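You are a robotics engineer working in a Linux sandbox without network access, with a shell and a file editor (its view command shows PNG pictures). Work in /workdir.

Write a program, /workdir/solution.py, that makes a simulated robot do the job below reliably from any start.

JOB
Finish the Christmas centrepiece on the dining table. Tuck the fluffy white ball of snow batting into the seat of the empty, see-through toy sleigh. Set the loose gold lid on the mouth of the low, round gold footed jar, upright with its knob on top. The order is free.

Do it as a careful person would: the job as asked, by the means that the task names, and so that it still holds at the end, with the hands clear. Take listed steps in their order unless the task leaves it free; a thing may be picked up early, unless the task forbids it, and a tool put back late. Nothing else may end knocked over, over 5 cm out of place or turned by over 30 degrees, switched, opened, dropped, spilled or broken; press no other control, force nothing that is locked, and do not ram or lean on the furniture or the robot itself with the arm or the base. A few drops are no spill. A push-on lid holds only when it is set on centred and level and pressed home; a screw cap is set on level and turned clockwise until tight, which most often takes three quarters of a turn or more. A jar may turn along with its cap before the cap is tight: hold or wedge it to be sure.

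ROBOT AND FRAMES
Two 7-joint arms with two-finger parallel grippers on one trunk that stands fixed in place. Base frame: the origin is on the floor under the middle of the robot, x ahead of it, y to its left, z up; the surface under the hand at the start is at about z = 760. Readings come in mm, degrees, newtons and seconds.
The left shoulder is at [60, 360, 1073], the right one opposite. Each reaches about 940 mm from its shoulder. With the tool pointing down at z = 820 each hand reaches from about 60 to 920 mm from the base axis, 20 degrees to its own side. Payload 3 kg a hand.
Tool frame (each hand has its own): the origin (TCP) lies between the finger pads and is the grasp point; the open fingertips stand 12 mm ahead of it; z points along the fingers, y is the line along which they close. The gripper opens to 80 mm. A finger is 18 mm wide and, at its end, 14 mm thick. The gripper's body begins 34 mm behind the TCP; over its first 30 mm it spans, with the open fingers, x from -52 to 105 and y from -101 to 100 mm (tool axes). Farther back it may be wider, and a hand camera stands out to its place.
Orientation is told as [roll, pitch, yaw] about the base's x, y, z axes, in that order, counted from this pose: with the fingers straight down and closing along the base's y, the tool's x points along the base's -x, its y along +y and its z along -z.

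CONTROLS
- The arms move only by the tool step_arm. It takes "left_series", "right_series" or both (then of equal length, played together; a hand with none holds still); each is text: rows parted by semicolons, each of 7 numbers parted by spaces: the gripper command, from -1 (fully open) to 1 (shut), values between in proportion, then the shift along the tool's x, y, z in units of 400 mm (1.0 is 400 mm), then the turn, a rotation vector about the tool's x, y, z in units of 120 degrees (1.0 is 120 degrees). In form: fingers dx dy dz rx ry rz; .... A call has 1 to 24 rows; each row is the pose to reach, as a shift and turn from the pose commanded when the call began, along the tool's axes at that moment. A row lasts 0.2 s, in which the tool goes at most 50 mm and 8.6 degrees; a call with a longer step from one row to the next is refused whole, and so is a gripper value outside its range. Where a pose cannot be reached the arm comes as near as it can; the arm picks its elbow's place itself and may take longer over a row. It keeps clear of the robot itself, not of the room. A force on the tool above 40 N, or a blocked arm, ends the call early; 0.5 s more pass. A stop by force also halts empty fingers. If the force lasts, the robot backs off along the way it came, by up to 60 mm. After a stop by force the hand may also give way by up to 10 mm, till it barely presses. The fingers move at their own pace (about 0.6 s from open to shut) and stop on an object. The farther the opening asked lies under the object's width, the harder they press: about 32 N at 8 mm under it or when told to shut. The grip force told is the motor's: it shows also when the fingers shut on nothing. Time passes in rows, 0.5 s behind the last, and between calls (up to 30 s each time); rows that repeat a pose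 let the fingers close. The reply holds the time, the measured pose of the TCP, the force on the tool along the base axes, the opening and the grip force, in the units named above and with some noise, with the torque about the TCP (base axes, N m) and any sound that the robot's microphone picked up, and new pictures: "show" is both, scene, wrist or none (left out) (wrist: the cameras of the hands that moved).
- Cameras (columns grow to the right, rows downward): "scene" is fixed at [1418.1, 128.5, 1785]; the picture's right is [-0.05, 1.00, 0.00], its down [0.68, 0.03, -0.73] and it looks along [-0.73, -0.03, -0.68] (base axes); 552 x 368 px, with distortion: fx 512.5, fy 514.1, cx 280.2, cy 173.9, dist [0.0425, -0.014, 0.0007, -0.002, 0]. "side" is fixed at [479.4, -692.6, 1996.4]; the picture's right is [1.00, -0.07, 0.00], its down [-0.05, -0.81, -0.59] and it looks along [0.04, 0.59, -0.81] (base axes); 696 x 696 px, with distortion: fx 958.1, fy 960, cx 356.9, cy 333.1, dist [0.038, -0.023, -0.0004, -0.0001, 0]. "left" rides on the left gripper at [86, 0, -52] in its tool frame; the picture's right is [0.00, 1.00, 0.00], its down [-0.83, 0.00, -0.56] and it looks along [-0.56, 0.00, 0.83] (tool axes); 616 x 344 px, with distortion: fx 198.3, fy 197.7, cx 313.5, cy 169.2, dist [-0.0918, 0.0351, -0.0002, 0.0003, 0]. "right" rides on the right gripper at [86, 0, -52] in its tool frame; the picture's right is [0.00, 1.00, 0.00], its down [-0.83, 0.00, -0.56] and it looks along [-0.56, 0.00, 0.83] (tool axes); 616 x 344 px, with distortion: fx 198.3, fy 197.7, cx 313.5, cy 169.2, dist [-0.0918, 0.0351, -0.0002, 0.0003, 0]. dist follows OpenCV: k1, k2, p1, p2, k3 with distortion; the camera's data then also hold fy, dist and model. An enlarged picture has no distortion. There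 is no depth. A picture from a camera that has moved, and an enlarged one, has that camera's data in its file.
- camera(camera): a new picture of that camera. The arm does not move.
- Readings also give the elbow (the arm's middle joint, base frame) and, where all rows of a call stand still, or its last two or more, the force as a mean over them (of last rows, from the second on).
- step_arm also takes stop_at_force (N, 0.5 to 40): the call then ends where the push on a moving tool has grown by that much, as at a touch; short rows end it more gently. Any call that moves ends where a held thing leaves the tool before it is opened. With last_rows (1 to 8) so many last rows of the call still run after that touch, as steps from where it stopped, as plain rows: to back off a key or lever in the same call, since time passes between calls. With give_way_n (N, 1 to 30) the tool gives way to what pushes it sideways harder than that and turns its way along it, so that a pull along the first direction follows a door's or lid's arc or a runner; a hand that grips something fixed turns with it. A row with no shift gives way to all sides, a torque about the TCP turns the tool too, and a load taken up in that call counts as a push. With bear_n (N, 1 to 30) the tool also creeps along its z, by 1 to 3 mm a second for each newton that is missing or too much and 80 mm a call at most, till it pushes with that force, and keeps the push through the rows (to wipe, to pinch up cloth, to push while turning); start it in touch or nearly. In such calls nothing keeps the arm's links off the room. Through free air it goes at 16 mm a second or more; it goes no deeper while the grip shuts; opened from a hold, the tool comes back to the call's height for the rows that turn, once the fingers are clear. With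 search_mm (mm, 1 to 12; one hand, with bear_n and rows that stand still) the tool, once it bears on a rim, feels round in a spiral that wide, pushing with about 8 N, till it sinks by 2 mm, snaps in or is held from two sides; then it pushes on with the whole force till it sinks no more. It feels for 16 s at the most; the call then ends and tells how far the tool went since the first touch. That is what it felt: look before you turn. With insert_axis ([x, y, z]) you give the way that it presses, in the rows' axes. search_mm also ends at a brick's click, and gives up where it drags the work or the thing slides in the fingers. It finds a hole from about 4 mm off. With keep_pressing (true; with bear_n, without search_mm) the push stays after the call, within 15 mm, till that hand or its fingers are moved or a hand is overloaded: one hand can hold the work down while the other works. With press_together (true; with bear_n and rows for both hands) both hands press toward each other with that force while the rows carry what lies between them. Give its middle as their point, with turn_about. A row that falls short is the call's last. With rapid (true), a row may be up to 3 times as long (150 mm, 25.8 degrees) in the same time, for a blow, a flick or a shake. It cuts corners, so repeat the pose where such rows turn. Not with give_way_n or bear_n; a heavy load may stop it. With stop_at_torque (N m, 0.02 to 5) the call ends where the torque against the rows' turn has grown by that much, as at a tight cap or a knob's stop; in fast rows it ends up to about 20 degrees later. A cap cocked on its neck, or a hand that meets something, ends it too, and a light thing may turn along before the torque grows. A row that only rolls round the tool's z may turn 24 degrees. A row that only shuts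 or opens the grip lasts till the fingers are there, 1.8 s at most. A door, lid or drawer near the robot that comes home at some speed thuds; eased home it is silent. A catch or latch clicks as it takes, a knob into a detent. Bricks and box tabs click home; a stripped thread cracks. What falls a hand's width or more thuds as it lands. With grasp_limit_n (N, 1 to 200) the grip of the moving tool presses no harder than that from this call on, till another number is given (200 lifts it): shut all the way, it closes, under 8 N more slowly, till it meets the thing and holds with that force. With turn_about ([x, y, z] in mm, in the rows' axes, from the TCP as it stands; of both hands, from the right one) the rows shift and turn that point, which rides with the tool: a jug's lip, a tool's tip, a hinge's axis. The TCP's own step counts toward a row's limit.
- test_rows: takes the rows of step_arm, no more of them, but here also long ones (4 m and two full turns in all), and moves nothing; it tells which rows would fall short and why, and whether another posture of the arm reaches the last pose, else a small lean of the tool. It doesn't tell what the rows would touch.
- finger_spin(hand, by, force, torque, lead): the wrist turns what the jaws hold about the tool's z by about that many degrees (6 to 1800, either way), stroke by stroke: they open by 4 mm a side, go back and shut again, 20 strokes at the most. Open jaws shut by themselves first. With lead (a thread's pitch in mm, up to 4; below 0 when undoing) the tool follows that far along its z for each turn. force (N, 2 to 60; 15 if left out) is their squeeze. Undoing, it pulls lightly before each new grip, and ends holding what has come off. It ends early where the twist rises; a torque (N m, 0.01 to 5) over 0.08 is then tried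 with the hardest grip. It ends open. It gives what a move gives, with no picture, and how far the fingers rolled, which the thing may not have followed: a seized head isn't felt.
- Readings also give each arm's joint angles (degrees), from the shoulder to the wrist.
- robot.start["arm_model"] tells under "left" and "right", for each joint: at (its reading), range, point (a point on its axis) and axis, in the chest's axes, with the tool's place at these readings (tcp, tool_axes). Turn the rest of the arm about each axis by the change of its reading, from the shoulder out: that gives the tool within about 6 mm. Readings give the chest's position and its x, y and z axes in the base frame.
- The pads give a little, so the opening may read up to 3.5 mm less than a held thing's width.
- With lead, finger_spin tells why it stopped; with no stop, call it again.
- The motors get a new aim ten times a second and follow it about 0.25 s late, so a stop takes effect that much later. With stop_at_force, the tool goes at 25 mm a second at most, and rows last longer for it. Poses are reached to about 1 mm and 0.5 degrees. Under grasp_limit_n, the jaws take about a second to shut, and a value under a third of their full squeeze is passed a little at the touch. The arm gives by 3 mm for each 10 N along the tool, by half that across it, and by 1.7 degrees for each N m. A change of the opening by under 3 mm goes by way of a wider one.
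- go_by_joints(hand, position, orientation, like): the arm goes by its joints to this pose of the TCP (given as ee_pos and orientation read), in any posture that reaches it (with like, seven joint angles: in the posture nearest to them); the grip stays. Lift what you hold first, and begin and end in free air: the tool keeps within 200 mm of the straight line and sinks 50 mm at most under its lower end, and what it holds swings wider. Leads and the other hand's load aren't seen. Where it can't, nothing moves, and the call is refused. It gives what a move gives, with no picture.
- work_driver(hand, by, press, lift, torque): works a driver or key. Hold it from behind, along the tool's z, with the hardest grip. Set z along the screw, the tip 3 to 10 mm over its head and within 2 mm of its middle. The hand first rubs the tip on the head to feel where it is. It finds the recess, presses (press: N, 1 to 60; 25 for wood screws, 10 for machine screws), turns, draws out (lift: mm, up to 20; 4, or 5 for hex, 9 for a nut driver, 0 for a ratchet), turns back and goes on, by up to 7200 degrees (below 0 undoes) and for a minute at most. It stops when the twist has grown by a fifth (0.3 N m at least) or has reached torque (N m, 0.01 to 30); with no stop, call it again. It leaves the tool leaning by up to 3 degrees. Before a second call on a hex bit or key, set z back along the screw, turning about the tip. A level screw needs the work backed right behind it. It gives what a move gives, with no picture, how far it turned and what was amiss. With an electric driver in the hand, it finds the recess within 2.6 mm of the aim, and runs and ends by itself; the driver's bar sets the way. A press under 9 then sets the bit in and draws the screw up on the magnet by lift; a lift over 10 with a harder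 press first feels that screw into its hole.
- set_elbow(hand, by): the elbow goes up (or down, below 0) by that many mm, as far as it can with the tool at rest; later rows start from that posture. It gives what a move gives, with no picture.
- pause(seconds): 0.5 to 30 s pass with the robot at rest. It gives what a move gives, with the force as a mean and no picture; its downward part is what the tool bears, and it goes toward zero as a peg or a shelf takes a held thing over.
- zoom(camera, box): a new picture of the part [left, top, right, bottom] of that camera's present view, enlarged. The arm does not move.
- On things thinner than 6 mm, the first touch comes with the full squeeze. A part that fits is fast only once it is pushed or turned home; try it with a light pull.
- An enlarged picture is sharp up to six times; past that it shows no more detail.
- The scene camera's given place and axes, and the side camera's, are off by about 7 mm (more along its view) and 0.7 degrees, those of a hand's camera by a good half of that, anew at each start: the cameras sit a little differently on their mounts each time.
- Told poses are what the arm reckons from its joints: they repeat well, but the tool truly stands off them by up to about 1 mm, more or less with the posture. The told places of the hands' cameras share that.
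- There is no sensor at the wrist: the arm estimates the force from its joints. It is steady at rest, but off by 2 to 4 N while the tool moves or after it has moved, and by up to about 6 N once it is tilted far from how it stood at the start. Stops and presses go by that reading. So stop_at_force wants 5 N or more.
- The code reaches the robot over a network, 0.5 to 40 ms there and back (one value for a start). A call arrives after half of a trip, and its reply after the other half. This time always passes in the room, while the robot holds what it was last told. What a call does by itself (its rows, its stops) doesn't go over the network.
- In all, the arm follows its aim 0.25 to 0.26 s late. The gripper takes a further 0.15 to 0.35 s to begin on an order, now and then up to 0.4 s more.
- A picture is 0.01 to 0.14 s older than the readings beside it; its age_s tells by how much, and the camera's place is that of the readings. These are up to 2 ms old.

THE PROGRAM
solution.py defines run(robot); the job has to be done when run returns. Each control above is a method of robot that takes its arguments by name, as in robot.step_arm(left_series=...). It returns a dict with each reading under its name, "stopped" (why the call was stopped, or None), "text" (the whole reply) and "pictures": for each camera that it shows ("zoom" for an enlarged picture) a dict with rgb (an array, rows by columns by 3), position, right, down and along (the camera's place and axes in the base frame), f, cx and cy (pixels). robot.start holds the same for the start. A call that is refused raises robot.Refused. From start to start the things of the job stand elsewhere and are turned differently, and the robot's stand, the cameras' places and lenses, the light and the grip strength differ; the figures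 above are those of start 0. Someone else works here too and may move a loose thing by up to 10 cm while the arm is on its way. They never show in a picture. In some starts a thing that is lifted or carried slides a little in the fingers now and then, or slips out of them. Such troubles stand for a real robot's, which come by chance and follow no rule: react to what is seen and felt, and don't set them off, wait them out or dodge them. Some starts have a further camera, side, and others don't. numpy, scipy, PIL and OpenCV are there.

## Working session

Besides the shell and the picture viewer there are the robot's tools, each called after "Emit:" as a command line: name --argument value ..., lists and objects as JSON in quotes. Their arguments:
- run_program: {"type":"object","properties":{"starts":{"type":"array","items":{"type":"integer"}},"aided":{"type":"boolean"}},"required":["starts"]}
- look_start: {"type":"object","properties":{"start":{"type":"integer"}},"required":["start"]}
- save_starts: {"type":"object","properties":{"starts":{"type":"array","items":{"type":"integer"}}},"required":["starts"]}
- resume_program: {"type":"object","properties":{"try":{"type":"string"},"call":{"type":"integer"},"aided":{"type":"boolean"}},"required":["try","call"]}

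Start 0 reads:
clock: 0.0
left_ee_pos: [627.3, 300.9, 1134.9]
left_orientation: [0.0, 0.0, 0.0]
left_wrist_force: [0.0, 0.0, 0.0]
left_ft_torque: [0.0, 0.0, 0.0]
left_opening: 80.0
left_finger_force: 0.1
left_joint angles: [5.8, 1.8, 0.1, 106.9, 0.0, 71.4, 6.0]
left_elbow: [152.0, 349.9, 1386.0]
right_ee_pos: [542.7, -132.4, 1182.7]
right_orientation: [0.0, 0.0, 0.0]
right_wrist_force: [0.0, 0.0, 0.0]
right_ft_torque: [0.0, 0.0, 0.0]
right_opening: 80.0
right_finger_force: 0.1
right_joint angles: [19.4, -5.3, 5.6, 108.2, 0.5, 77.1, 24.8]
right_elbow: [107.1, -335.1, 1395.0]
chest position: [0.0, 0.1, 1072.9]
chest axes: [[1.0, -0.0002, 0.0], [0.0002, 1.0, 0.0], [0.0, 0.0, 1.0]]
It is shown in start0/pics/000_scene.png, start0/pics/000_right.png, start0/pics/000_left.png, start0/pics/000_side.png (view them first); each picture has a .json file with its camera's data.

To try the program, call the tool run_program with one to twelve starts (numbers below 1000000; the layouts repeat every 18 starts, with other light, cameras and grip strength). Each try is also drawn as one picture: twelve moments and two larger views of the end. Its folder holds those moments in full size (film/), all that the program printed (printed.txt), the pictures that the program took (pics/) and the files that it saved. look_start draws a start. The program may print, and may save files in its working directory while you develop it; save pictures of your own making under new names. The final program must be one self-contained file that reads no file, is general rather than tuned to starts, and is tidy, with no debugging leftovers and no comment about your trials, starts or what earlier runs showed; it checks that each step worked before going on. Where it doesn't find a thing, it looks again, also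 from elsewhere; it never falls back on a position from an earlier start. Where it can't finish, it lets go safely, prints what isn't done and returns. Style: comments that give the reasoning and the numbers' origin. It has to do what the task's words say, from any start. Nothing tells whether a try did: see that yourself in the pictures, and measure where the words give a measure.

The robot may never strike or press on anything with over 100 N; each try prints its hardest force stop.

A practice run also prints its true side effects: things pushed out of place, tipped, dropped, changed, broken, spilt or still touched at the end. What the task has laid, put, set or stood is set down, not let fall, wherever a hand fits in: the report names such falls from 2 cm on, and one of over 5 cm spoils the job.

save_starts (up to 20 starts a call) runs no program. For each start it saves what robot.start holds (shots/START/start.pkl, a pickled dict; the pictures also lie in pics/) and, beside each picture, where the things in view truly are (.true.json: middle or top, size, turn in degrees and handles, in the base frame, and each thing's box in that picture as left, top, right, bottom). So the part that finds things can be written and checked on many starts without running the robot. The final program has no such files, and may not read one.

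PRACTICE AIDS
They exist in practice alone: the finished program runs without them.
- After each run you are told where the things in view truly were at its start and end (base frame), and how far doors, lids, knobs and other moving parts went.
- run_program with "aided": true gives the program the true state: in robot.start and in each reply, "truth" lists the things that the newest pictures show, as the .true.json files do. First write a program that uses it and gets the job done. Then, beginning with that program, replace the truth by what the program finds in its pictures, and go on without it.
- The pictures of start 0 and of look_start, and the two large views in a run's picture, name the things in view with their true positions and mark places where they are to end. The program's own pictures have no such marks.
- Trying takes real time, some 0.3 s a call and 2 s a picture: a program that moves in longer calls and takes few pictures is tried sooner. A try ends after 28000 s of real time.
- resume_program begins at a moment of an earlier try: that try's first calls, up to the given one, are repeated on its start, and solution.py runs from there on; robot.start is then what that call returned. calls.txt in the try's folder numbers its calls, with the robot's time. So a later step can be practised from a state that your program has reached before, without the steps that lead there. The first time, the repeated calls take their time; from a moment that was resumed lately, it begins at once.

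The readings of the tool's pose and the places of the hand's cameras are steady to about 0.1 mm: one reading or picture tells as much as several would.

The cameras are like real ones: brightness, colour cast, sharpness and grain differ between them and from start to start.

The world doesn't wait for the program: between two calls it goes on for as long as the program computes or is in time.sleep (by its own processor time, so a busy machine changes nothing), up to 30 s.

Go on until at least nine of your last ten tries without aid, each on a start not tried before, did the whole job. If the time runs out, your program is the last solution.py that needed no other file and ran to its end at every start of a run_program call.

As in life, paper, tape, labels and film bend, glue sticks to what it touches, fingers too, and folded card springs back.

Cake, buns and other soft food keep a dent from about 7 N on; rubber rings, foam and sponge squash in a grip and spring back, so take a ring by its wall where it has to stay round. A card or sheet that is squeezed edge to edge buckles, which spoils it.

```bash
cd /workdir; ls -laR . | head -50; cat start0/pics/*.json; nproc; python3 -V; pip list 2>/dev/null
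```

```text
.:
total 16
drwxr-xr-x  4 agent agent 4096 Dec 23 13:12 .
drwxr-xr-x 22 root  root  4096 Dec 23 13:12 ..
drwxr-xr-x  2 agent agent 4096 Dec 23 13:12 pics
drwxr-xr-x  3 agent agent 4096 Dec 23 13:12 start0

./pics:
total 8
drwxr-xr-x 2 agent agent 4096 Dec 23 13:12 .
drwxr-xr-x 4 agent agent 4096 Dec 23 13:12 ..

./start0:
total 12
drwxr-xr-x 3 agent agent 4096 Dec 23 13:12 .
drwxr-xr-x 4 agent agent 4096 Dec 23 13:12 ..
drwxr-xr-x 2 agent agent 4096 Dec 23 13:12 pics

./start0/pics:
total 1504
drwxr-xr-x 2 agent agent   4096 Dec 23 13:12 .
drwxr-xr-x 3 agent agent   4096 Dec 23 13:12 ..
-rw-r--r-- 1 agent agent    270 Jan  1  1970 000_left.json
-rw-r--r-- 1 agent agent 263325 Jan  1  1970 000_left.png
-rw-r--r-- 1 agent agent    273 Jan  1  1970 000_right.json
-rw-r--r-- 1 agent agent 299904 Jan  1  1970 000_right.png
-rw-r--r-- 1 agent agent    274 Jan  1  1970 000_scene.json
-rw-r--r-- 1 agent agent 290142 Jan  1  1970 000_scene.png
-rw-r--r-- 1 agent agent    273 Jan  1  1970 000_side.json
-rw-r--r-- 1 agent agent 652640 Jan  1  1970 000_side.png
{"position": [541.6, 300.7, 1187.0], "right": [-0.0012, 1.0, -0.0], "down": [0.8275, 0.0011, 0.5616], "along": [0.5616, 0.0006, -0.8275], "f": 198.3, "cx": 313.5, "cy": 169.2, "fy": 197.7, "dist": [-0.0918, 0.0351, -0.0002, 0.0003, 0], "model": "radial", "age_s": 0.034}{"position": [457.0, -132.9, 1234.3], "right": [-0.0011, 1.0, -0.0002], "down": [0.8274, 0.001, 0.5616], "along": [0.5616, 0.0005, -0.8274], "f": 198.3, "cx": 313.5, "cy": 169.2, "fy": 197.7, "dist": [-0.0918, 0.0351, -0.0002, 0.0003, 0], "model": "radial", "age_s": 0.046}{"position": [1418.1, 128.5, 1785.0], "right": [-0.0479, 0.9989, 0.0], "down": [0.6838, 0.0328, -0.7289], "along": [-0.7281, -0.0349, -0.6846], "f": 512.5, "cx": 280.2, "cy": 173.9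, "fy": 514.1, "dist": [0.0425, -0.014, 0.0007, -0.002, 0], "model": "radial", "age_s": 0.045}{"position": [479.4, -692.6, 1996.4], "right": [0.9978, -0.066, 0.0], "down": [-0.0534, -0.8064, -0.589], "along": [0.0389, 0.5877, -0.8081], "f": 958.1, "cx": 356.9, "cy": 333.1, "fy": 960.0, "dist": [0.038, -0.023, -0.0004, -0.0001, 0], "model": "radial", "age_s": 0.027}2
Python 3.13.15
```

View /workdir/start0/pics/000_scene.png

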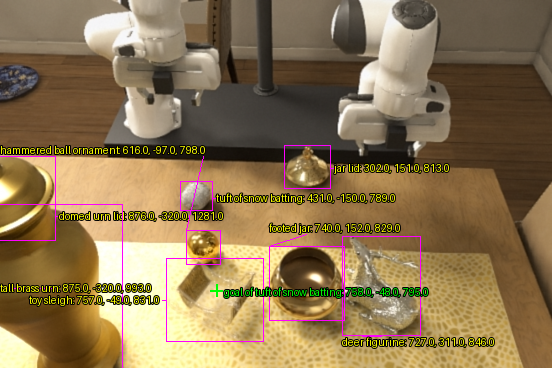

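View /workdir/start0/pics/000_side.png

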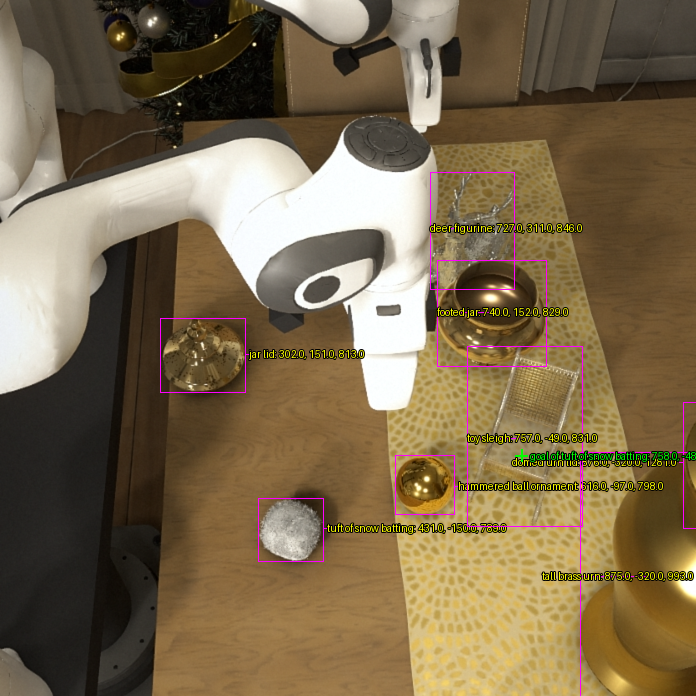

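View /workdir/start0/pics/000_left.png

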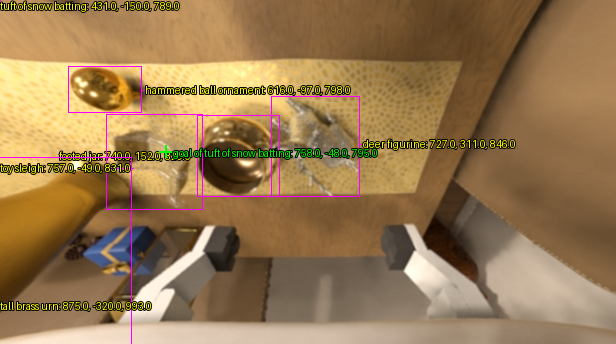

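View /workdir/start0/pics/000_right.png

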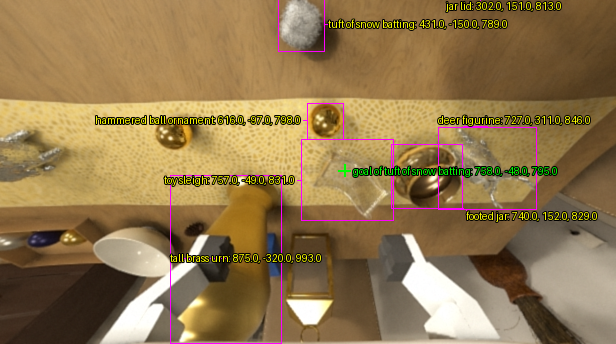

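Emit:
save_starts --starts '[0,1,2,3,4,5,6,7,8,9,10,11,12,13,14,15,16,17]'

```text
shots/0: start.pkl, pics/000_scene.true.json, pics/000_right.true.json, pics/000_left.true.json, pics/000_side.true.json
shots/1: start.pkl, pics/000_scene.true.json, pics/000_right.true.json, pics/000_left.true.json, pics/000_side.true.json
shots/2: start.pkl, pics/000_scene.true.json, pics/000_right.true.json, pics/000_left.true.json, pics/000_side.true.json
shots/3: start.pkl, pics/000_scene.true.json, pics/000_right.true.json, pics/000_left.true.json, pics/000_side.true.json
shots/4: start.pkl, pics/000_scene.true.json, pics/000_right.true.json, pics/000_left.true.json, pics/000_side.true.json
shots/5: start.pkl, pics/000_scene.true.json, pics/000_right.true.json, pics/000_left.true.json, pics/000_side.true.json
shots/6: start.pkl, pics/000_scene.true.json, pics/000_right.true.json, pics/000_left.true.json, pics/000_side.true.json
shots/7: start.pkl, pics/000_scene.true.json, pics/000_right.true.json, pics/000_left.true.json, pics/000_side.true.json
shots/8: start.pkl, pics/000_scene.true.json, pics/000_right.true.json, pics/000_left.true.json, pics/000_side.true.json
shots/9: start.pkl, pics/000_scene.true.json, pics/000_right.true.json, pics/000_left.true.json, pics/000_side.true.json
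shots/10: start.pkl, pics/000_scene.true.json, pics/000_right.true.json, pics/000_left.true.json, pics/000_side.true.json
shots/11: start.pkl, pics/000_scene.true.json, pics/000_right.true.json, pics/000_left.true.json, pics/000_side.true.json
shots/12: start.pkl, pics/000_scene.true.json, pics/000_right.true.json, pics/000_left.true.json, pics/000_side.true.json
shots/13: start.pkl, pics/000_scene.true.json, pics/000_right.true.json, pics/000_left.true.json, pics/000_side.true.json
shots/14: start.pkl, pics/000_scene.true.json, pics/000_right.true.json, pics/000_left.true.json, pics/000_side.true.json
shots/15: start.pkl, pics/000_scene.true.json, pics/000_right.true.json, pics/000_left.true.json, pics/000_side.true.json
shots/16: start.pkl, pics/000_scene.true.json, pics/000_right.true.json, pics/000_left.true.json, pics/000_side.true.json
shots/17: start.pkl, pics/000_scene.true.json, pics/000_right.true.json, pics/000_left.true.json, pics/000_side.true.json
```

```bash
cd /workdir; ls shots/0 shots/0/pics; cat shots/0/pics/000_scene.true.json; echo; python3 -c "
import pickle
s=pickle.load(open('shots/0/start.pkl','rb'))
for k,v in s.items():
    if k=='pictures':
        for c,p in v.items(): print(c,{a:(b if a!='rgb' else b.shape) for a,b in p.items()})
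    else: print(k,':',v)
"; python3 -c "
import cv2,scipy,numpy,PIL;print(cv2.__version__,scipy.__version__,numpy.__version__,PIL.__version__)"; python3 -c "help('modules')" 2>/dev/null | tail -80; free -g; which gcc g++ cc clang
```

```text
shots/0:
pics
start.pkl

shots/0/pics:
000_left.json
000_left.png
000_left.true.json
000_right.json
000_right.png
000_right.true.json
000_scene.json
000_scene.png
000_scene.true.json
000_side.json
000_side.png
000_side.true.json
{"time_s": 0.0, "things": [{"name": "tuft of snow batting", "centre": [431.0, -150.0, 789.0], "corners": [[464.0, -137.0, 796.0], [417.0, -114.0, 791.0], [393.0, -162.0, 790.0], [445.0, -185.0, 790.0]], "top_z": 817.0, "box": [180, 181, 212, 210]}, {"name": "left sleigh seat", "top": [758.0, -48.0, 795.0], "size": [80.0, 70.0], "yaw": -115.0}, {"name": "jar lid", "centre": [302.0, 151.0, 813.0], "size": [129.0, 129.0, 107.0], "yaw": -87.0, "tilt": 0, "foot_top_z": [760.0, 867.0], "box": [284, 145, 330, 188]}, {"name": "footed jar", "centre": [740.0, 152.0, 829.0], "size": [163.0, 163.0, 133.0], "yaw": -90.0, "tilt": 0, "foot_top_z": [762.0, 895.0], "box": [269, 246, 344, 320]}, {"name": "deer figurine", "centre": [727.0, 311.0, 846.0], "size": [200.0, 110.0, 167.0], "yaw": -127.0, "tilt": 0, "foot_top_z": [762.0, 929.0], "box": [342, 236, 420, 335]}, {"name": "domed urn lid", "centre": [876.0, -320.0, 1281.0], "size": [156.0, 156.0, 142.0], "yaw": -90.0, "tilt": 0, "foot_top_z": [1210.0, 1353.0], "box": [-12, 156, 55, 240]}, {"name": "hammered ball ornament", "centre": [616.0, -97.0, 798.0], "size": [80.0, 80.0, 90.0], "yaw": -120.0, "tilt": 133, "foot_top_z": [738.0, 858.0], "box": [186, 230, 220, 264]}, {"name": "tall brass urn", "centre": [875.0, -320.0, 993.0], "size": [205.0, 195.0, 461.0], "yaw": -90.0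, "tilt": 0, "foot_top_z": [762.0, 1223.0], "box": [-13, 204, 122, 372]}, {"name": "toy sleigh", "centre": [757.0, -49.0, 831.0], "size": [200.0, 100.0, 138.0], "yaw": -115.0, "tilt": 0, "foot_top_z": [762.0, 900.0], "box": [166, 258, 263, 341]}]}
stopped : None
text : clock: 0.0
left_ee_pos: [627.3, 300.9, 1134.9]
left_orientation: [0.0, 0.0, 0.0]
left_wrist_force: [0.0, 0.0, 0.0]
left_ft_torque: [0.0, 0.0, 0.0]
left_opening: 80.0
left_finger_force: 0.1
left_joint angles: [5.8, 1.8, 0.1, 106.9, 0.0, 71.4, 6.0]
left_elbow: [152.0, 349.9, 1386.0]
right_ee_pos: [542.7, -132.4, 1182.7]
right_orientation: [0.0, 0.0, 0.0]
right_wrist_force: [0.0, 0.0, 0.0]
right_ft_torque: [0.0, 0.0, 0.0]
right_opening: 80.0
right_finger_force: 0.1
right_joint angles: [19.4, -5.3, 5.6, 108.2, 0.5, 77.1, 24.8]
right_elbow: [107.1, -335.1, 1395.0]
chest position: [0.0, 0.1, 1072.9]
chest axes: [[1.0, -0.0002, 0.0], [0.0002, 1.0, 0.0], [0.0, 0.0, 1.0]]
clock : 0.0
left_ee_pos : [627.3, 300.9, 1134.9]
left_orientation : [0.0, 0.0, 0.0]
left_wrist_force : [0.0, 0.0, 0.0]
left_ft_torque : [0.0, 0.0, 0.0]
left_opening : 80.0
left_finger_force : 0.1
left_joint angles : [5.8, 1.8, 0.1, 106.9, 0.0, 71.4, 6.0]
left_elbow : [152.0, 349.9, 1386.0]
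right_ee_pos : [542.7, -132.4, 1182.7]
right_orientation : [0.0, 0.0, 0.0]
right_wrist_force : [0.0, 0.0, 0.0]
right_ft_torque : [0.0, 0.0, 0.0]
right_opening : 80.0
right_finger_force : 0.1
right_joint angles : [19.4, -5.3, 5.6, 108.2, 0.5, 77.1, 24.8]
right_elbow : [107.1, -335.1, 1395.0]
chest position : [0.0, 0.1, 1072.9]
chest axes : [[1.0, -0.0002, 0.0], [0.0002, 1.0, 0.0], [0.0, 0.0, 1.0]]
scene {'position': array([1418.1,  128.5, 1785. ]), 'right': array([-0.0479,  0.9989,  0.    ]), 'down': array([ 0.6838,  0.0328, -0.7289]), 'along': array([-0.7281, -0.0349, -0.6846]), 'f': 512.5, 'cx': 280.2, 'cy': 173.9, 'fy': 514.1, 'dist': array([ 0.0425, -0.014 ,  0.0007, -0.002 ,  0.    ]), 'model': 'radial', 'age_s': 0.045, 'rgb': (368, 552, 3)}
right {'position': array([ 457. , -132.9, 1234.3]), 'right': array([-1.1e-03,  1.0e+00, -2.0e-04]), 'down': array([0.8274, 0.001 , 0.5616]), 'along': array([ 5.616e-01,  5.000e-04, -8.274e-01]), 'f': 198.3, 'cx': 313.5, 'cy': 169.2, 'fy': 197.7, 'dist': array([-0.0918,  0.0351, -0.0002,  0.0003,  0.    ]), 'model': 'radial', 'age_s': 0.046, 'rgb': (344, 616, 3)}
left {'position': array([ 541.6,  300.7, 1187. ]), 'right': array([-0.0012,  1.    , -0.    ]), 'down': array([0.8275, 0.0011, 0.5616]), 'along': array([ 5.616e-01,  6.000e-04, -8.275e-01]), 'f': 198.3, 'cx': 313.5, 'cy': 169.2, 'fy': 197.7, 'dist': array([-0.0918,  0.0351, -0.0002,  0.0003,  0.    ]), 'model': 'radial', 'age_s': 0.034, 'rgb': (344, 616, 3)}
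side {'position': array([ 479.4, -692.6, 1996.4]), 'right': array([ 0.9978, -0.066 ,  0.    ]), 'down': array([-0.0534, -0.8064, -0.589 ]), 'along': array([ 0.0389,  0.5877, -0.8081]), 'f': 958.1, 'cx': 356.9, 'cy': 333.1, 'fy': 960.0, 'dist': array([ 0.038 , -0.023 , -0.0004, -0.0001,  0.    ]), 'model': 'radial', 'age_s': 0.027, 'rgb': (696, 696, 3)}
arm_model : {'left': {'at': [5.8, 1.76, 0.14, 106.87, -0.01, 71.4, 5.96], 'range': [[-164.0, 164.0], [-99.0, 99.0], [-164.0, 164.0], [6.0, 174.0], [-164.0, 164.0], [-33.0, 179.0], [-209.0, 119.0]], 'point': [[60.0, 360.0, 0.0], [60.0, 360.0, 0.0], [69.6, 359.0, 315.9], [151.7, 350.5, 313.3], [539.8, 310.1, 268.8], [539.8, 310.1, 268.8], [627.3, 301.0, 161.8]], 'axis': [[0.0, 0.0, -1.0], [0.1011, 0.9949, 0.0], [-0.0305, 0.0031, -0.9995], [0.1035, 0.9946, -0.0001], [-0.9425, 0.0981, 0.3194], [0.1036, 0.9946, 0.0], [0.0004, -0.0001, 1.0]], 'slides': [False, False, False, False, False, False, False], 'tcp': [627.2, 301.0, 61.8], 'tool_axes': [[-1.0, -0.0003, 0.0004], [-0.0003, 1.0, 0.0001], [-0.0004, 0.0001, -1.0]]}, 'right': {'at': [19.41, -5.27, 5.57, 108.19, 0.52, 77.08, 24.84], 'range': [[-164.0, 164.0], [-99.0, 99.0], [-164.0, 164.0], [6.0, 174.0], [-164.0, 164.0], [-33.0, 179.0], [-209.0, 119.0]], 'point': [[60.0, -360.0, 0.0], [60.0, -360.0, 0.0], [32.6, -369.6, 314.7], [107.1, -334.9, 322.2], [463.2, -169.3, 316.6], [463.2, -169.3, 316.6], [543.0, -132.4, 209.5]], 'axis': [[0.0, 0.0, 1.0], [-0.3323, 0.9432, 0.0], [-0.0866, -0.0305, 0.9958], [-0.4218, 0.9066, -0.0089], [0.8845, 0.4093, -0.2241], [-0.42, 0.9075, -0.0001], [-0.0005, -0.0003, -1.0]], 'slides': [False, False, False, False, False, False, False], 'tcp': [543.0, -132.4, 109.5], 'tool_axes': [[-1.0, 0.0001, 0.0005], [0.0001, 1.0, -0.0003], [-0.0005, -0.0003, -1.0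]]}}
4.12.0 1.16.1 2.3.5 12.3.0
__future__          _string             fileinput           resource
__hello__           _strptime           fnmatch             rlcompleter
__phello__          _struct             fractions           robot_link
_abc                _suggestions        fsspec              runpy
_aix_support        _symtable           ftplib              sched
_android_support    _sysconfig          functools           scipy
_apple_support      _sysconfigdata__linux_x86_64-linux-gnu gc                  secrets
_ast                _testbuffer         genericpath         select
_asyncio            _testcapi           getopt              selectors
_bisect             _testclinic         getpass             shelve
_blake2             _testclinic_limited gettext             shlex
_bz2                _testexternalinspection glfw                shutil
_codecs             _testimportmultiple glob                signal
_codecs_cn          _testinternalcapi   graphlib            site
_codecs_hk          _testlimitedcapi    grp                 smtplib
_codecs_iso2022     _testmultiphase     gzip                socket
_codecs_jp          _testsinglephase    hashlib             socketserver
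_codecs_kr          _thread             heapq               sqlite3
_codecs_tw          _threading_local    hmac                sre_compile
_collections        _tokenize           html                sre_constants
_collections_abc    _tracemalloc        http                sre_parse
_colorize           _typing             idlelib             ssl
_compat_pickle      _uuid               imaplib             stat
_compression        _warnings           importlib           statistics
_contextvars        _weakref            importlib_resources string
_csv                _weakrefset         inspect             stringprep
_ctypes             _xxtestfuzz         io                  struct
_ctypes_test        _zoneinfo           ipaddress           subprocess
_curses             abc                 itertools           symtable
_curses_panel       absl                json                sys
_datetime           antigravity         keyword             sysconfig
_dbm                argparse            linecache           syslog
_decimal            array               locale              tabnanny
_elementtree        ast                 logging             tarfile
_functools          asyncio             lzma                tempfile
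_gdbm               atexit              mailbox             termios
_hashlib            base64              marshal             test
_heapq              bdb                 math                textwrap
_imp                binascii            mimetypes           this
_interpchannels     bisect              mmap                threading
_interpqueues       builtins            modulefinder        time
_interpreters       bz2                 mujoco              timeit
_io                 cProfile            multiprocessing     tkinter
_ios_support        calendar            netrc               token
_json               cmath               ntpath              tokenize
_locale             cmd                 nturl2path          tomllib
_lsprof             code                numbers             trace
_lzma               codecs              numpy               traceback
_markupbase         codeop              opcode              tracemalloc
_md5                collections         operator            tty
_multibytecodec     colorsys            optparse            turtle
_multiprocessing    compileall          os                  turtledemo
_opcode             concurrent          pathlib             types
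_opcode_metadata    configparser        pdb                 typing
_operator           contextlib          pickle              typing_extensions
_osx_support        contextvars         pickletools         unicodedata
_pickle             copy                pkgutil             unittest
_posixshmem         copyreg             platform            urllib
_posixsubprocess    csv                 plistlib            uuid
_py_abc             ctypes              poplib              venv
_pydatetime         curses              posix               warnings
_pydecimal          cv2                 posixpath           wave
_pyio               dataclasses         pprint              weakref
_pylong             datetime            profile             webbrowser
_pyrepl             dbm                 pstats              wsgiref
_queue              decimal             pty                 xml
_random             difflib             pwd                 xmlrpc
_sha1               dis                 py_compile          xxlimited
_sha2               doctest             pyclbr              xxlimited_35
_sha3               email               pydoc               xxsubtype
_signal             encodings           pydoc_data          zipapp
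_sitebuiltins       ensurepip           pyexpat             zipfile
_socket             enum                queue               zipimport
_sqlite3            errno               quopri              zipp
_sre                etils               random              zlib
_ssl                faulthandler        re                  zoneinfo

Enter any module name to get more help.  Or, type "modules spam" to search
for modules whose name or summary contain the string "spam".

               total        used        free      shared  buff/cache   available
Mem:               3           0           3           0           0           3
Swap:              0           0           0which: no gcc in (/usr/local/sbin:/usr/local/bin:/usr/sbin:/usr/bin:/sbin:/bin)
which: no g++ in (/usr/local/sbin:/usr/local/bin:/usr/sbin:/usr/bin:/sbin:/bin)
which: no cc in (/usr/local/sbin:/usr/local/bin:/usr/sbin:/usr/bin:/sbin:/bin)
which: no clang in (/usr/local/sbin:/usr/local/bin:/usr/sbin:/usr/bin:/sbin:/bin)
```

```bash
cd /workdir; mkdir -p dev view; cat > dev/common.py <<'E'
import pickle, json, glob, numpy as np, cv2
def load(n):
    return pickle.load(open(f'/workdir/shots/{n}/start.pkl','rb'))
def truth(n):
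    d={}
    for f in sorted(glob.glob(f'/workdir/shots/{n}/pics/*.true.json')):
        for t in json.load(open(f))['things']:
            k=t['name']
            if k in d and (t.get('centre',t.get('top'))!=d[k].get('centre',d[k].get('top'))): k=k+'_'+str(t.get('centre'))
            d[k]=t
    return d
def save(name,rgb):
    cv2.imwrite('/workdir/view/'+name,np.ascontiguousarray(rgb[...,::-1]) if rgb.ndim==3 else rgb)
def tile(ims,cols):
    h=max(i.shape[0] for i in ims);w=max(i.shape[1] for i in ims)
    rows=-(-len(ims)//cols)
    o=np.zeros((rows*h,cols*w,3),np.uint8)
    for k,i in enumerate(ims):
        if i.ndim==2: i=np.dstack([i]*3)
        o[k//cols*h:k//cols*h+i.shape[0],k%cols*w:k%cols*w+i.shape[1]]=i
    return o
E
cd dev; python3 -c "
from common import *
ims=[]
for n in range(18):
    s=load(n);t=truth(n)
    print('---',n,s['left_ee_pos'],s['left_orientation'],s['right_ee_pos'],s['right_orientation'],s['chest position'],[(c,p['position'].round().tolist(),p['rgb'].shape[:2],p['f']) for c,p in s['pictures'].items() if c!='right'])
    for k,v in t.items(): print('   ',k,v.get('centre',v.get('top')),v.get('size'),v.get('yaw'),v.get('tilt'),v.get('foot_top_z',v.get('top_z')))
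    im=s['pictures']['scene']['rgb'].copy();cv2.putText(im,str(n),(5,20),0,.7,(0,255,0),2);ims.append(im)
save('a.png',tile(ims[:9],3));save('b.png',tile(ims[9:],3))
"
```

```text
--- 0 [627.3, 300.9, 1134.9] [0.0, 0.0, 0.0] [542.7, -132.4, 1182.7] [0.0, 0.0, 0.0] [0.0, 0.1, 1072.9] [('scene', [1418.0, 128.0, 1785.0], (368, 552), 512.5), ('left', [542.0, 301.0, 1187.0], (344, 616), 198.3), ('side', [479.0, -693.0, 1996.0], (696, 696), 958.1)]
    tuft of snow batting [431.0, -150.0, 789.0] None None None 817.0
    left sleigh seat [758.0, -48.0, 795.0] [80.0, 70.0] -115.0 None None
    jar lid [302.0, 151.0, 813.0] [129.0, 129.0, 107.0] -87.0 0 [760.0, 867.0]
    footed jar [740.0, 152.0, 829.0] [163.0, 163.0, 133.0] -90.0 0 [762.0, 895.0]
    deer figurine [727.0, 311.0, 846.0] [200.0, 110.0, 167.0] -127.0 0 [762.0, 929.0]
    domed urn lid [876.0, -320.0, 1281.0] [156.0, 156.0, 142.0] -90.0 0 [1210.0, 1353.0]
    hammered ball ornament [616.0, -97.0, 798.0] [80.0, 80.0, 90.0] -120.0 133 [738.0, 858.0]
    tall brass urn [875.0, -320.0, 993.0] [205.0, 195.0, 461.0] -90.0 0 [762.0, 1223.0]
    toy sleigh [757.0, -49.0, 831.0] [200.0, 100.0, 138.0] -115.0 0 [762.0, 900.0]
--- 1 [536.3, 154.4, 1129.9] [0.0, 0.0, 0.0] [568.8, -402.1, 1181.8] [0.0, 0.0, 0.0] [-0.2, 0.0, 1072.9] [('scene', [1009.0, -173.0, 1663.0], (368, 552), 376.3), ('left', [450.0, 155.0, 1182.0], (344, 616), 198.3), ('side', [1379.0, -605.0, 2236.0], (696, 696), 958.1)]
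    tuft of snow batting [431.0, -250.0, 789.0] None None None 817.0
    left sleigh seat [758.0, -148.0, 795.0] [80.0, 70.0] -115.0 None None
    jar lid [335.0, -121.0, 813.0] [129.0, 129.0, 107.0] 8.0 0 [760.0, 867.0]
    footed jar [740.0, 52.0, 829.0] [163.0, 163.0, 133.0] -90.0 0 [762.0, 895.0]
    domed urn lid [876.0, -420.0, 1281.0] [156.0, 156.0, 142.0] -90.0 0 [1210.0, 1353.0]
    tall brass urn [876.0, -420.0, 993.0] [205.0, 195.0, 461.0] -90.0 0 [762.0, 1223.0]
    deer figurine [727.0, 211.0, 846.0] [200.0, 110.0, 167.0] -127.0 0 [762.0, 929.0]
    hammered ball ornament [637.0, -563.0, 798.0] [80.0, 80.0, 90.0] -49.0 133 [738.0, 859.0]
    hammered ball ornament_[616.0, -197.0, 798.0] [616.0, -197.0, 798.0] [80.0, 80.0, 90.0] -120.0 133 [738.0, 858.0]
--- 2 [474.9, 224.0, 1118.8] [0.0, 0.0, 0.0] [547.2, -233.0, 1141.0] [0.0, 0.1, 0.0] [0.3, 0.0, 1073.1] [('scene', [1018.0, -294.0, 1563.0], (368, 552), 398.7), ('left', [389.0, 225.0, 1171.0], (344, 616), 198.3), ('side', [1081.0, 588.0, 1840.0], (696, 696), 958.1)]
    tuft of snow batting [381.0, -200.0, 789.0] None None None 817.0
    left sleigh seat [708.0, -98.0, 795.0] [80.0, 70.0] -115.0 None None
    jar lid [310.0, 33.0, 813.0] [129.0, 129.0, 107.0] 47.0 0 [760.0, 867.0]
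    footed jar [690.0, 102.0, 829.0] [163.0, 163.0, 133.0] -90.0 0 [762.0, 895.0]
    domed urn lid [826.0, -370.0, 1281.0] [156.0, 156.0, 142.0] -90.0 0 [1210.0, 1353.0]
    hammered ball ornament [566.0, -147.0, 798.0] [80.0, 80.0, 90.0] -120.0 133 [738.0, 858.0]
    tall brass urn [826.0, -370.0, 993.0] [205.0, 195.0, 461.0] -90.0 0 [762.0, 1223.0]
    deer figurine [677.0, 261.0, 846.0] [200.0, 110.0, 167.0] -127.0 0 [762.0, 929.0]
    toy sleigh [707.0, -99.0, 831.0] [200.0, 100.0, 138.0] -115.0 0 [762.0, 900.0]
    table runner [696.0, -363.0, 761.0] None None None 761.0
    hammered ball ornament_[587.0, -513.0, 798.0] [587.0, -513.0, 798.0] [80.0, 80.0, 90.0] -49.0 133 [738.0, 859.0]
--- 3 [542.3, 255.2, 1149.9] [0.0, 0.0, 0.0] [507.4, -214.7, 1112.5] [0.0, 0.0, 0.0] [0.0, 0.1, 1073.0] [('scene', [1043.0, 355.0, 2016.0], (368, 552), 512.5), ('left', [455.0, 256.0, 1202.0], (344, 616), 198.3), ('side', [969.0, -162.0, 1669.0], (696, 696), 714.8)]
    tuft of snow batting [381.0, -200.0, 789.0] None None None 817.0
    left sleigh seat [708.0, -98.0, 795.0] [80.0, 70.0] -115.0 None None
    jar lid [267.0, -54.0, 813.0] [129.0, 129.0, 107.0] -121.0 0 [760.0, 867.0]
    footed jar [690.0, 102.0, 829.0] [163.0, 163.0, 133.0] -90.0 0 [762.0, 895.0]
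    hammered ball ornament [566.0, -147.0, 798.0] [80.0, 80.0, 90.0] -120.0 133 [738.0, 858.0]
    deer figurine [677.0, 261.0, 846.0] [200.0, 110.0, 167.0] -127.0 0 [762.0, 929.0]
    domed urn lid [826.0, -370.0, 1281.0] [156.0, 156.0, 142.0] -90.0 0 [1210.0, 1353.0]
    tall brass urn [825.0, -370.0, 993.0] [205.0, 195.0, 461.0] -90.0 0 [762.0, 1223.0]
    toy sleigh [707.0, -99.0, 831.0] [200.0, 100.0, 138.0] -115.0 0 [762.0, 900.0]
    table runner [696.0, -363.0, 761.0] None None None 761.0
    hammered ball ornament_[587.0, -513.0, 798.0] [587.0, -513.0, 798.0] [80.0, 80.0, 90.0] -49.0 133 [738.0, 859.0]
--- 4 [616.8, 326.7, 1188.8] [0.0, 0.0, 0.0] [551.7, -135.6, 1151.3] [0.0, 0.0, 0.0] [0.0, 0.0, 1073.0] [('scene', [1222.0, 3.0, 1459.0], (368, 552), 421.8), ('left', [531.0, 327.0, 1241.0], (344, 616), 198.3), ('side', [667.0, -656.0, 1459.0], (696, 696), 720.2)]
    tuft of snow batting [431.0, -150.0, 789.0] None None None 817.0
    left sleigh seat [758.0, -48.0, 795.0] [80.0, 70.0] -115.0 None None
    jar lid [329.0, 110.0, 813.0] [129.0, 129.0, 107.0] -15.0 0 [760.0, 867.0]
    footed jar [740.0, 152.0, 829.0] [163.0, 163.0, 133.0] -90.0 0 [762.0, 895.0]
    hammered ball ornament [616.0, -97.0, 798.0] [80.0, 80.0, 90.0] -120.0 133 [738.0, 858.0]
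    deer figurine [727.0, 311.0, 846.0] [200.0, 110.0, 167.0] -127.0 0 [762.0, 929.0]
    toy sleigh [757.0, -49.0, 831.0] [200.0, 100.0, 138.0] -115.0 0 [762.0, 900.0]
    tall brass urn [875.0, -320.0, 993.0] [205.0, 195.0, 461.0] -90.0 0 [762.0, 1223.0]
--- 5 [518.2, 273.2, 1174.8] [0.0, -0.1, 0.0] [605.0, -219.6, 1182.9] [0.0, 0.1, 0.0] [-0.0, -0.1, 1073.0] [('scene', [958.0, -106.0, 1692.0], (368, 552), 378.3), ('left', [432.0, 274.0, 1227.0], (344, 616), 198.3), ('side', [1219.0, -554.0, 2306.0], (696, 696), 958.1)]
    tuft of snow batting [431.0, -150.0, 789.0] None None None 817.0
    left sleigh seat [758.0, -48.0, 795.0] [80.0, 70.0] -115.0 None None
    jar lid [383.0, 122.0, 813.0] [129.0, 129.0, 107.0] 62.0 0 [760.0, 867.0]
    footed jar [740.0, 152.0, 829.0] [163.0, 163.0, 133.0] -90.0 0 [762.0, 895.0]
    domed urn lid [876.0, -320.0, 1281.0] [156.0, 156.0, 142.0] -90.0 0 [1210.0, 1353.0]
    tall brass urn [876.0, -320.0, 993.0] [205.0, 195.0, 461.0] -90.0 0 [762.0, 1223.0]
    hammered ball ornament [616.0, -97.0, 798.0] [80.0, 80.0, 90.0] -120.0 133 [738.0, 858.0]
    deer figurine [727.0, 311.0, 846.0] [200.0, 110.0, 167.0] -127.0 0 [762.0, 929.0]
    toy sleigh [757.0, -49.0, 831.0] [200.0, 100.0, 138.0] -115.0 0 [762.0, 900.0]
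--- 6 [589.2, 144.2, 1187.0] [0.0, 0.0, 0.1] [507.3, -272.4, 1122.0] [0.0, 0.0, 0.1] [-0.1, 0.0, 1073.1] [('scene', [1009.0, 158.0, 1676.0], (368, 552), 466.9), ('left', [503.0, 143.0, 1239.0], (344, 616), 198.3), ('side', [806.0, -615.0, 1592.0], (696, 696), 832.1)]
    tuft of snow batting [481.0, -250.0, 789.0] None None None 817.0
    left sleigh seat [808.0, -148.0, 795.0] [80.0, 70.0] -115.0 None None
    jar lid [461.0, -73.0, 813.0] [129.0, 129.0, 107.0] -39.0 0 [760.0, 867.0]
    footed jar [790.0, 52.0, 829.0] [163.0, 163.0, 133.0] -90.0 0 [762.0, 895.0]
    hammered ball ornament [666.0, -197.0, 798.0] [80.0, 80.0, 90.0] -120.0 133 [738.0, 858.0]
    deer figurine [777.0, 211.0, 846.0] [200.0, 110.0, 167.0] -127.0 0 [762.0, 929.0]
--- 7 [585.5, 153.7, 1119.8] [0.0, 0.0, 0.0] [585.0, -330.1, 1120.5] [0.0, 0.0, -0.1] [-0.2, -0.2, 1073.0] [('scene', [967.0, -136.0, 1654.0], (368, 552), 411.6), ('left', [499.0, 155.0, 1172.0], (344, 616), 198.3), ('side', [1389.0, 197.0, 2245.0], (696, 696), 958.1)]
    tuft of snow batting [381.0, -250.0, 789.0] None None None 817.0
    left sleigh seat [708.0, -148.0, 795.0] [80.0, 70.0] -115.0 None None
    jar lid [400.0, -40.0, 813.0] [129.0, 129.0, 107.0] -92.0 0 [760.0, 867.0]
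    footed jar [690.0, 52.0, 829.0] [163.0, 163.0, 133.0] -90.0 0 [762.0, 895.0]
    domed urn lid [826.0, -420.0, 1281.0] [156.0, 156.0, 142.0] -90.0 0 [1210.0, 1353.0]
    tall brass urn [825.0, -420.0, 993.0] [205.0, 195.0, 461.0] -90.0 0 [762.0, 1223.0]
    deer figurine [677.0, 211.0, 846.0] [200.0, 110.0, 167.0] -127.0 0 [762.0, 929.0]
    hammered ball ornament [566.0, -197.0, 798.0] [80.0, 80.0, 90.0] -120.0 133 [738.0, 858.0]
    toy sleigh [707.0, -149.0, 831.0] [200.0, 100.0, 138.0] -115.0 0 [762.0, 900.0]
    table runner [696.0, -413.0, 761.0] None None None 761.0
    hammered ball ornament_[587.0, -563.0, 798.0] [587.0, -563.0, 798.0] [80.0, 80.0, 90.0] -49.0 133 [738.0, 859.0]
--- 8 [557.9, 280.1, 1189.5] [0.0, 0.1, 0.0] [615.1, -270.4, 1115.5] [-0.1, 0.0, 0.1] [-0.0, -0.1, 1073.1] [('scene', [1539.0, -82.0, 1678.0], (368, 552), 512.5), ('left', [471.0, 281.0, 1242.0], (344, 616), 198.3), ('side', [860.0, 554.0, 1558.0], (696, 696), 943.4)]
    tuft of snow batting [481.0, -200.0, 789.0] None None None 817.0
    left sleigh seat [808.0, -98.0, 795.0] [80.0, 70.0] -115.0 None None
    jar lid [525.0, 93.0, 813.0] [129.0, 129.0, 107.0] -39.0 0 [760.0, 867.0]
    footed jar [790.0, 102.0, 829.0] [163.0, 163.0, 133.0] -90.0 0 [762.0, 895.0]
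    hammered ball ornament [666.0, -147.0, 798.0] [80.0, 80.0, 90.0] -120.0 133 [738.0, 858.0]
    domed urn lid [926.0, -370.0, 1281.0] [156.0, 156.0, 142.0] -90.0 0 [1210.0, 1353.0]
    tall brass urn [925.0, -370.0, 993.0] [205.0, 195.0, 461.0] -90.0 0 [762.0, 1223.0]
    toy sleigh [807.0, -99.0, 831.0] [200.0, 100.0, 138.0] -115.0 0 [762.0, 900.0]
    hammered ball ornament_[687.0, -513.0, 798.0] [687.0, -513.0, 798.0] [80.0, 80.0, 90.0] -49.0 133 [738.0, 859.0]
    table runner [796.0, -363.0, 761.0] None None None 761.0
    deer figurine [777.0, 261.0, 846.0] [200.0, 110.0, 167.0] -127.0 0 [762.0, 929.0]
--- 9 [494.0, 196.5, 1159.9] [0.0, 0.0, 0.0] [518.3, -272.7, 1210.8] [0.0, 0.0, -0.1] [0.1, -0.0, 1073.0] [('scene', [1090.0, 248.0, 1548.0], (368, 552), 457.3), ('left', [408.0, 195.0, 1212.0], (344, 616), 198.3), ('side', [777.0, -637.0, 1548.0], (696, 696), 793.9)]
    tuft of snow batting [431.0, -250.0, 789.0] None None None 817.0
    left sleigh seat [758.0, -148.0, 795.0] [80.0, 70.0] -115.0 None None
    jar lid [408.0, -82.0, 813.0] [129.0, 129.0, 107.0] 134.0 0 [760.0, 867.0]
    footed jar [740.0, 52.0, 829.0] [163.0, 163.0, 133.0] -90.0 0 [762.0, 895.0]
    domed urn lid [876.0, -420.0, 1281.0] [156.0, 156.0, 142.0] -90.0 0 [1210.0, 1353.0]
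    hammered ball ornament [616.0, -197.0, 798.0] [80.0, 80.0, 90.0] -120.0 133 [738.0, 858.0]
    deer figurine [727.0, 211.0, 846.0] [200.0, 110.0, 167.0] -127.0 0 [762.0, 929.0]
--- 10 [521.9, 261.9, 1185.6] [0.0, 0.0, 0.0] [559.4, -211.6, 1118.3] [0.0, 0.0, 0.0] [0.2, -0.1, 1072.9] [('scene', [1466.0, -332.0, 1631.0], (368, 552), 512.5), ('left', [436.0, 263.0, 1238.0], (344, 616), 198.3), ('side', [977.0, 532.0, 1501.0], (696, 696), 894.4)]
    tuft of snow batting [431.0, -200.0, 789.0] None None None 817.0
    left sleigh seat [758.0, -98.0, 795.0] [80.0, 70.0] -115.0 None None
    jar lid [439.0, -21.0, 813.0] [129.0, 129.0, 107.0] 3.0 0 [760.0, 867.0]
    footed jar [740.0, 102.0, 829.0] [163.0, 163.0, 133.0] -90.0 0 [762.0, 895.0]
    hammered ball ornament [616.0, -147.0, 798.0] [80.0, 80.0, 90.0] -120.0 133 [738.0, 858.0]
    domed urn lid [876.0, -370.0, 1281.0] [156.0, 156.0, 142.0] -90.0 0 [1210.0, 1353.0]
    tall brass urn [875.0, -370.0, 993.0] [205.0, 195.0, 461.0] -90.0 0 [762.0, 1223.0]
    toy sleigh [757.0, -99.0, 831.0] [200.0, 100.0, 138.0] -115.0 0 [762.0, 900.0]
    table runner [746.0, -363.0, 761.0] None None None 761.0
    deer figurine [727.0, 261.0, 846.0] [200.0, 110.0, 167.0] -127.0 0 [762.0, 929.0]
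    hammered ball ornament_[637.0, -513.0, 798.0] [637.0, -513.0, 798.0] [80.0, 80.0, 90.0] -49.0 133 [738.0, 859.0]
--- 11 [510.2, 204.7, 1171.3] [0.0, 0.1, -0.1] [607.6, -244.8, 1195.4] [0.0, 0.1, -0.1] [0.1, 0.2, 1073.0] [('scene', [1189.0, -344.0, 1917.0], (368, 552), 512.5), ('left', [425.0, 206.0, 1224.0], (344, 616), 198.3), ('side', [1016.0, 444.0, 1475.0], (696, 696), 898.6)]
    tuft of snow batting [431.0, -200.0, 789.0] None None None 817.0
    left sleigh seat [758.0, -98.0, 795.0] [80.0, 70.0] -115.0 None None
    jar lid [435.0, -17.0, 813.0] [129.0, 129.0, 107.0] -8.0 0 [760.0, 867.0]
    footed jar [740.0, 102.0, 829.0] [163.0, 163.0, 133.0] -90.0 0 [762.0, 895.0]
    domed urn lid [876.0, -370.0, 1281.0] [156.0, 156.0, 142.0] -90.0 0 [1210.0, 1353.0]
    tall brass urn [875.0, -370.0, 993.0] [205.0, 195.0, 461.0] -90.0 0 [762.0, 1223.0]
    hammered ball ornament [616.0, -147.0, 798.0] [80.0, 80.0, 90.0] -120.0 133 [738.0, 858.0]
    deer figurine [727.0, 261.0, 846.0] [200.0, 110.0, 167.0] -127.0 0 [762.0, 929.0]
    toy sleigh [757.0, -99.0, 831.0] [200.0, 100.0, 138.0] -115.0 0 [762.0, 900.0]
--- 12 [484.6, 254.2, 1127.8] [0.0, 0.0, 0.0] [519.3, -228.5, 1173.2] [0.0, 0.0, 0.0] [-0.1, -0.1, 1072.9] [('scene', [1117.0, -514.0, 1898.0], (368, 552), 512.5), ('left', [399.0, 255.0, 1180.0], (344, 616), 198.3), ('side', [852.0, 469.0, 1642.0], (696, 696), 928.8)]
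    tuft of snow batting [431.0, -200.0, 789.0] None None None 817.0
    left sleigh seat [758.0, -98.0, 795.0] [80.0, 70.0] -115.0 None None
    jar lid [380.0, 50.0, 813.0] [129.0, 129.0, 107.0] 150.0 0 [760.0, 867.0]
    footed jar [740.0, 102.0, 829.0] [163.0, 163.0, 133.0] -90.0 0 [762.0, 895.0]
    domed urn lid [876.0, -370.0, 1281.0] [156.0, 156.0, 142.0] -90.0 0 [1210.0, 1353.0]
    hammered ball ornament [616.0, -147.0, 798.0] [80.0, 80.0, 90.0] -120.0 133 [738.0, 858.0]
    deer figurine [727.0, 261.0, 846.0] [200.0, 110.0, 167.0] -127.0 0 [762.0, 929.0]
    tall brass urn [875.0, -370.0, 993.0] [205.0, 195.0, 461.0] -90.0 0 [762.0, 1223.0]
--- 13 [534.9, 275.8, 1155.6] [0.0, 0.0, 0.1] [661.6, -198.0, 1164.4] [0.0, 0.0, -0.1] [-0.2, 0.0, 1073.0] [('scene', [1434.0, 224.0, 1752.0], (368, 552), 512.5), ('left', [449.0, 277.0, 1208.0], (344, 616), 198.3), ('side', [1744.0, -236.0, 1990.0], (696, 696), 958.1)]
    tuft of snow batting [431.0, -200.0, 789.0] None None None 817.0
    left sleigh seat [758.0, -98.0, 795.0] [80.0, 70.0] -115.0 None None
    jar lid [313.0, 153.0, 813.0] [129.0, 129.0, 107.0] 7.0 0 [760.0, 867.0]
    footed jar [740.0, 102.0, 829.0] [163.0, 163.0, 133.0] -90.0 0 [762.0, 895.0]
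    domed urn lid [876.0, -370.0, 1281.0] [156.0, 156.0, 142.0] -90.0 0 [1210.0, 1353.0]
    tall brass urn [875.0, -370.0, 993.0] [205.0, 195.0, 461.0] -90.0 0 [762.0, 1223.0]
    hammered ball ornament [616.0, -147.0, 798.0] [80.0, 80.0, 90.0] -120.0 133 [738.0, 858.0]
    toy sleigh [757.0, -99.0, 831.0] [200.0, 100.0, 138.0] -115.0 0 [762.0, 900.0]
    deer figurine [727.0, 261.0, 846.0] [200.0, 110.0, 167.0] -127.0 0 [762.0, 929.0]
    table runner [746.0, -363.0, 761.0] None None None 761.0
--- 14 [489.0, 196.0, 1149.9] [0.0, 0.0, -0.1] [594.3, -326.6, 1163.9] [0.0, -0.2, 0.0] [0.0, -0.0, 1073.1] [('scene', [900.0, 268.0, 1669.0], (368, 552), 509.7), ('left', [402.0, 197.0, 1202.0], (344, 616), 198.3), ('side', [1147.0, -418.0, 1943.0], (696, 696), 958.1)]
    tuft of snow batting [431.0, -250.0, 789.0] None None None 817.0
    left sleigh seat [758.0, -148.0, 795.0] [80.0, 70.0] -115.0 None None
    jar lid [409.0, -41.0, 813.0] [129.0, 129.0, 107.0] -132.0 0 [760.0, 867.0]
    footed jar [740.0, 52.0, 829.0] [163.0, 163.0, 133.0] -90.0 0 [762.0, 895.0]
    domed urn lid [876.0, -420.0, 1281.0] [156.0, 156.0, 142.0] -90.0 0 [1210.0, 1353.0]
    tall brass urn [875.0, -420.0, 993.0] [205.0, 195.0, 461.0] -90.0 0 [762.0, 1223.0]
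    hammered ball ornament [616.0, -197.0, 798.0] [80.0, 80.0, 90.0] -120.0 133 [738.0, 858.0]
    deer figurine [727.0, 211.0, 846.0] [200.0, 110.0, 167.0] -127.0 0 [762.0, 929.0]
    toy sleigh [757.0, -149.0, 831.0] [200.0, 100.0, 138.0] -115.0 0 [762.0, 900.0]
    hammered ball ornament_[637.0, -563.0, 798.0] [637.0, -563.0, 798.0] [80.0, 80.0, 90.0] -49.0 133 [738.0, 859.0]
    table runner [746.0, -413.0, 761.0] None None None 761.0
--- 15 [580.6, 230.2, 1215.5] [-0.1, 0.0, 0.1] [548.1, -281.4, 1188.9] [0.1, -0.1, -0.1] [0.1, 0.2, 1072.9] [('scene', [925.0, -43.0, 1697.0], (368, 552), 396.7), ('left', [495.0, 230.0, 1268.0], (344, 616), 198.3), ('side', [1274.0, -407.0, 2311.0], (696, 696), 958.1)]
    tuft of snow batting [381.0, -200.0, 789.0] None None None 817.0
    left sleigh seat [708.0, -98.0, 795.0] [80.0, 70.0] -115.0 None None
    jar lid [356.0, -62.0, 813.0] [129.0, 129.0, 107.0] 154.0 0 [760.0, 867.0]
    footed jar [690.0, 102.0, 829.0] [163.0, 163.0, 133.0] -90.0 0 [762.0, 895.0]
    domed urn lid [826.0, -370.0, 1281.0] [156.0, 156.0, 142.0] -90.0 0 [1210.0, 1353.0]
    tall brass urn [826.0, -370.0, 993.0] [205.0, 195.0, 461.0] -90.0 0 [762.0, 1223.0]
    hammered ball ornament [566.0, -147.0, 798.0] [80.0, 80.0, 90.0] -120.0 133 [738.0, 858.0]
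    deer figurine [677.0, 261.0, 846.0] [200.0, 110.0, 167.0] -127.0 0 [762.0, 929.0]
    toy sleigh [707.0, -99.0, 831.0] [200.0, 100.0, 138.0] -115.0 0 [762.0, 900.0]
--- 16 [536.8, 264.1, 1118.3] [0.0, 0.0, 0.0] [537.2, -205.9, 1133.6] [0.0, 0.0, -0.1] [0.1, 0.0, 1073.1] [('scene', [1135.0, -122.0, 1532.0], (368, 552), 393.2), ('left', [451.0, 265.0, 1170.0], (344, 616), 198.3), ('side', [1019.0, 821.0, 1745.0], (696, 696), 958.1)]
    tuft of snow batting [431.0, -150.0, 789.0] None None None 817.0
    left sleigh seat [758.0, -48.0, 795.0] [80.0, 70.0] -115.0 None None
    jar lid [350.0, 143.0, 813.0] [129.0, 129.0, 107.0] -45.0 0 [760.0, 867.0]
    footed jar [740.0, 152.0, 829.0] [163.0, 163.0, 133.0] -90.0 0 [762.0, 895.0]
    hammered ball ornament [616.0, -97.0, 798.0] [80.0, 80.0, 90.0] -120.0 133 [738.0, 858.0]
    domed urn lid [876.0, -320.0, 1281.0] [156.0, 156.0, 142.0] -90.0 0 [1210.0, 1353.0]
    deer figurine [727.0, 311.0, 846.0] [200.0, 110.0, 167.0] -127.0 0 [762.0, 929.0]
    tall brass urn [875.0, -320.0, 993.0] [205.0, 195.0, 461.0] -90.0 0 [762.0, 1223.0]
    toy sleigh [757.0, -49.0, 831.0] [200.0, 100.0, 138.0] -115.0 0 [762.0, 900.0]
    hammered ball ornament_[637.0, -463.0, 798.0] [637.0, -463.0, 798.0] [80.0, 80.0, 90.0] -49.0 133 [738.0, 859.0]
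    table runner [746.0, -313.0, 761.0] None None None 761.0
--- 17 [511.5, 211.8, 1204.9] [0.0, 0.0, -0.1] [635.5, -185.8, 1138.4] [0.0, 0.0, 0.0] [0.1, 0.0, 1073.2] [('scene', [1004.0, 440.0, 1478.0], (368, 552), 512.5), ('left', [424.0, 211.0, 1257.0], (344, 616), 198.3), ('side', [1064.0, -337.0, 1478.0], (696, 696), 724.4)]
    tuft of snow batting [381.0, -200.0, 789.0] None None None 817.0
    left sleigh seat [708.0, -98.0, 795.0] [80.0, 70.0] -115.0 None None
    jar lid [382.0, 97.0, 813.0] [129.0, 129.0, 107.0] 170.0 0 [760.0, 867.0]
    footed jar [690.0, 102.0, 829.0] [163.0, 163.0, 133.0] -90.0 0 [762.0, 895.0]
    domed urn lid [826.0, -370.0, 1281.0] [156.0, 156.0, 142.0] -90.0 0 [1210.0, 1353.0]
    tall brass urn [825.0, -370.0, 993.0] [205.0, 195.0, 461.0] -90.0 0 [762.0, 1223.0]
    toy sleigh [707.0, -99.0, 831.0] [200.0, 100.0, 138.0] -115.0 0 [762.0, 900.0]
    hammered ball ornament [566.0, -147.0, 798.0] [80.0, 80.0, 90.0] -120.0 133 [738.0, 858.0]
    table runner [696.0, -363.0, 761.0] None None None 761.0
    deer figurine [677.0, 261.0, 846.0] [200.0, 110.0, 167.0] -127.0 0 [762.0, 929.0]
```

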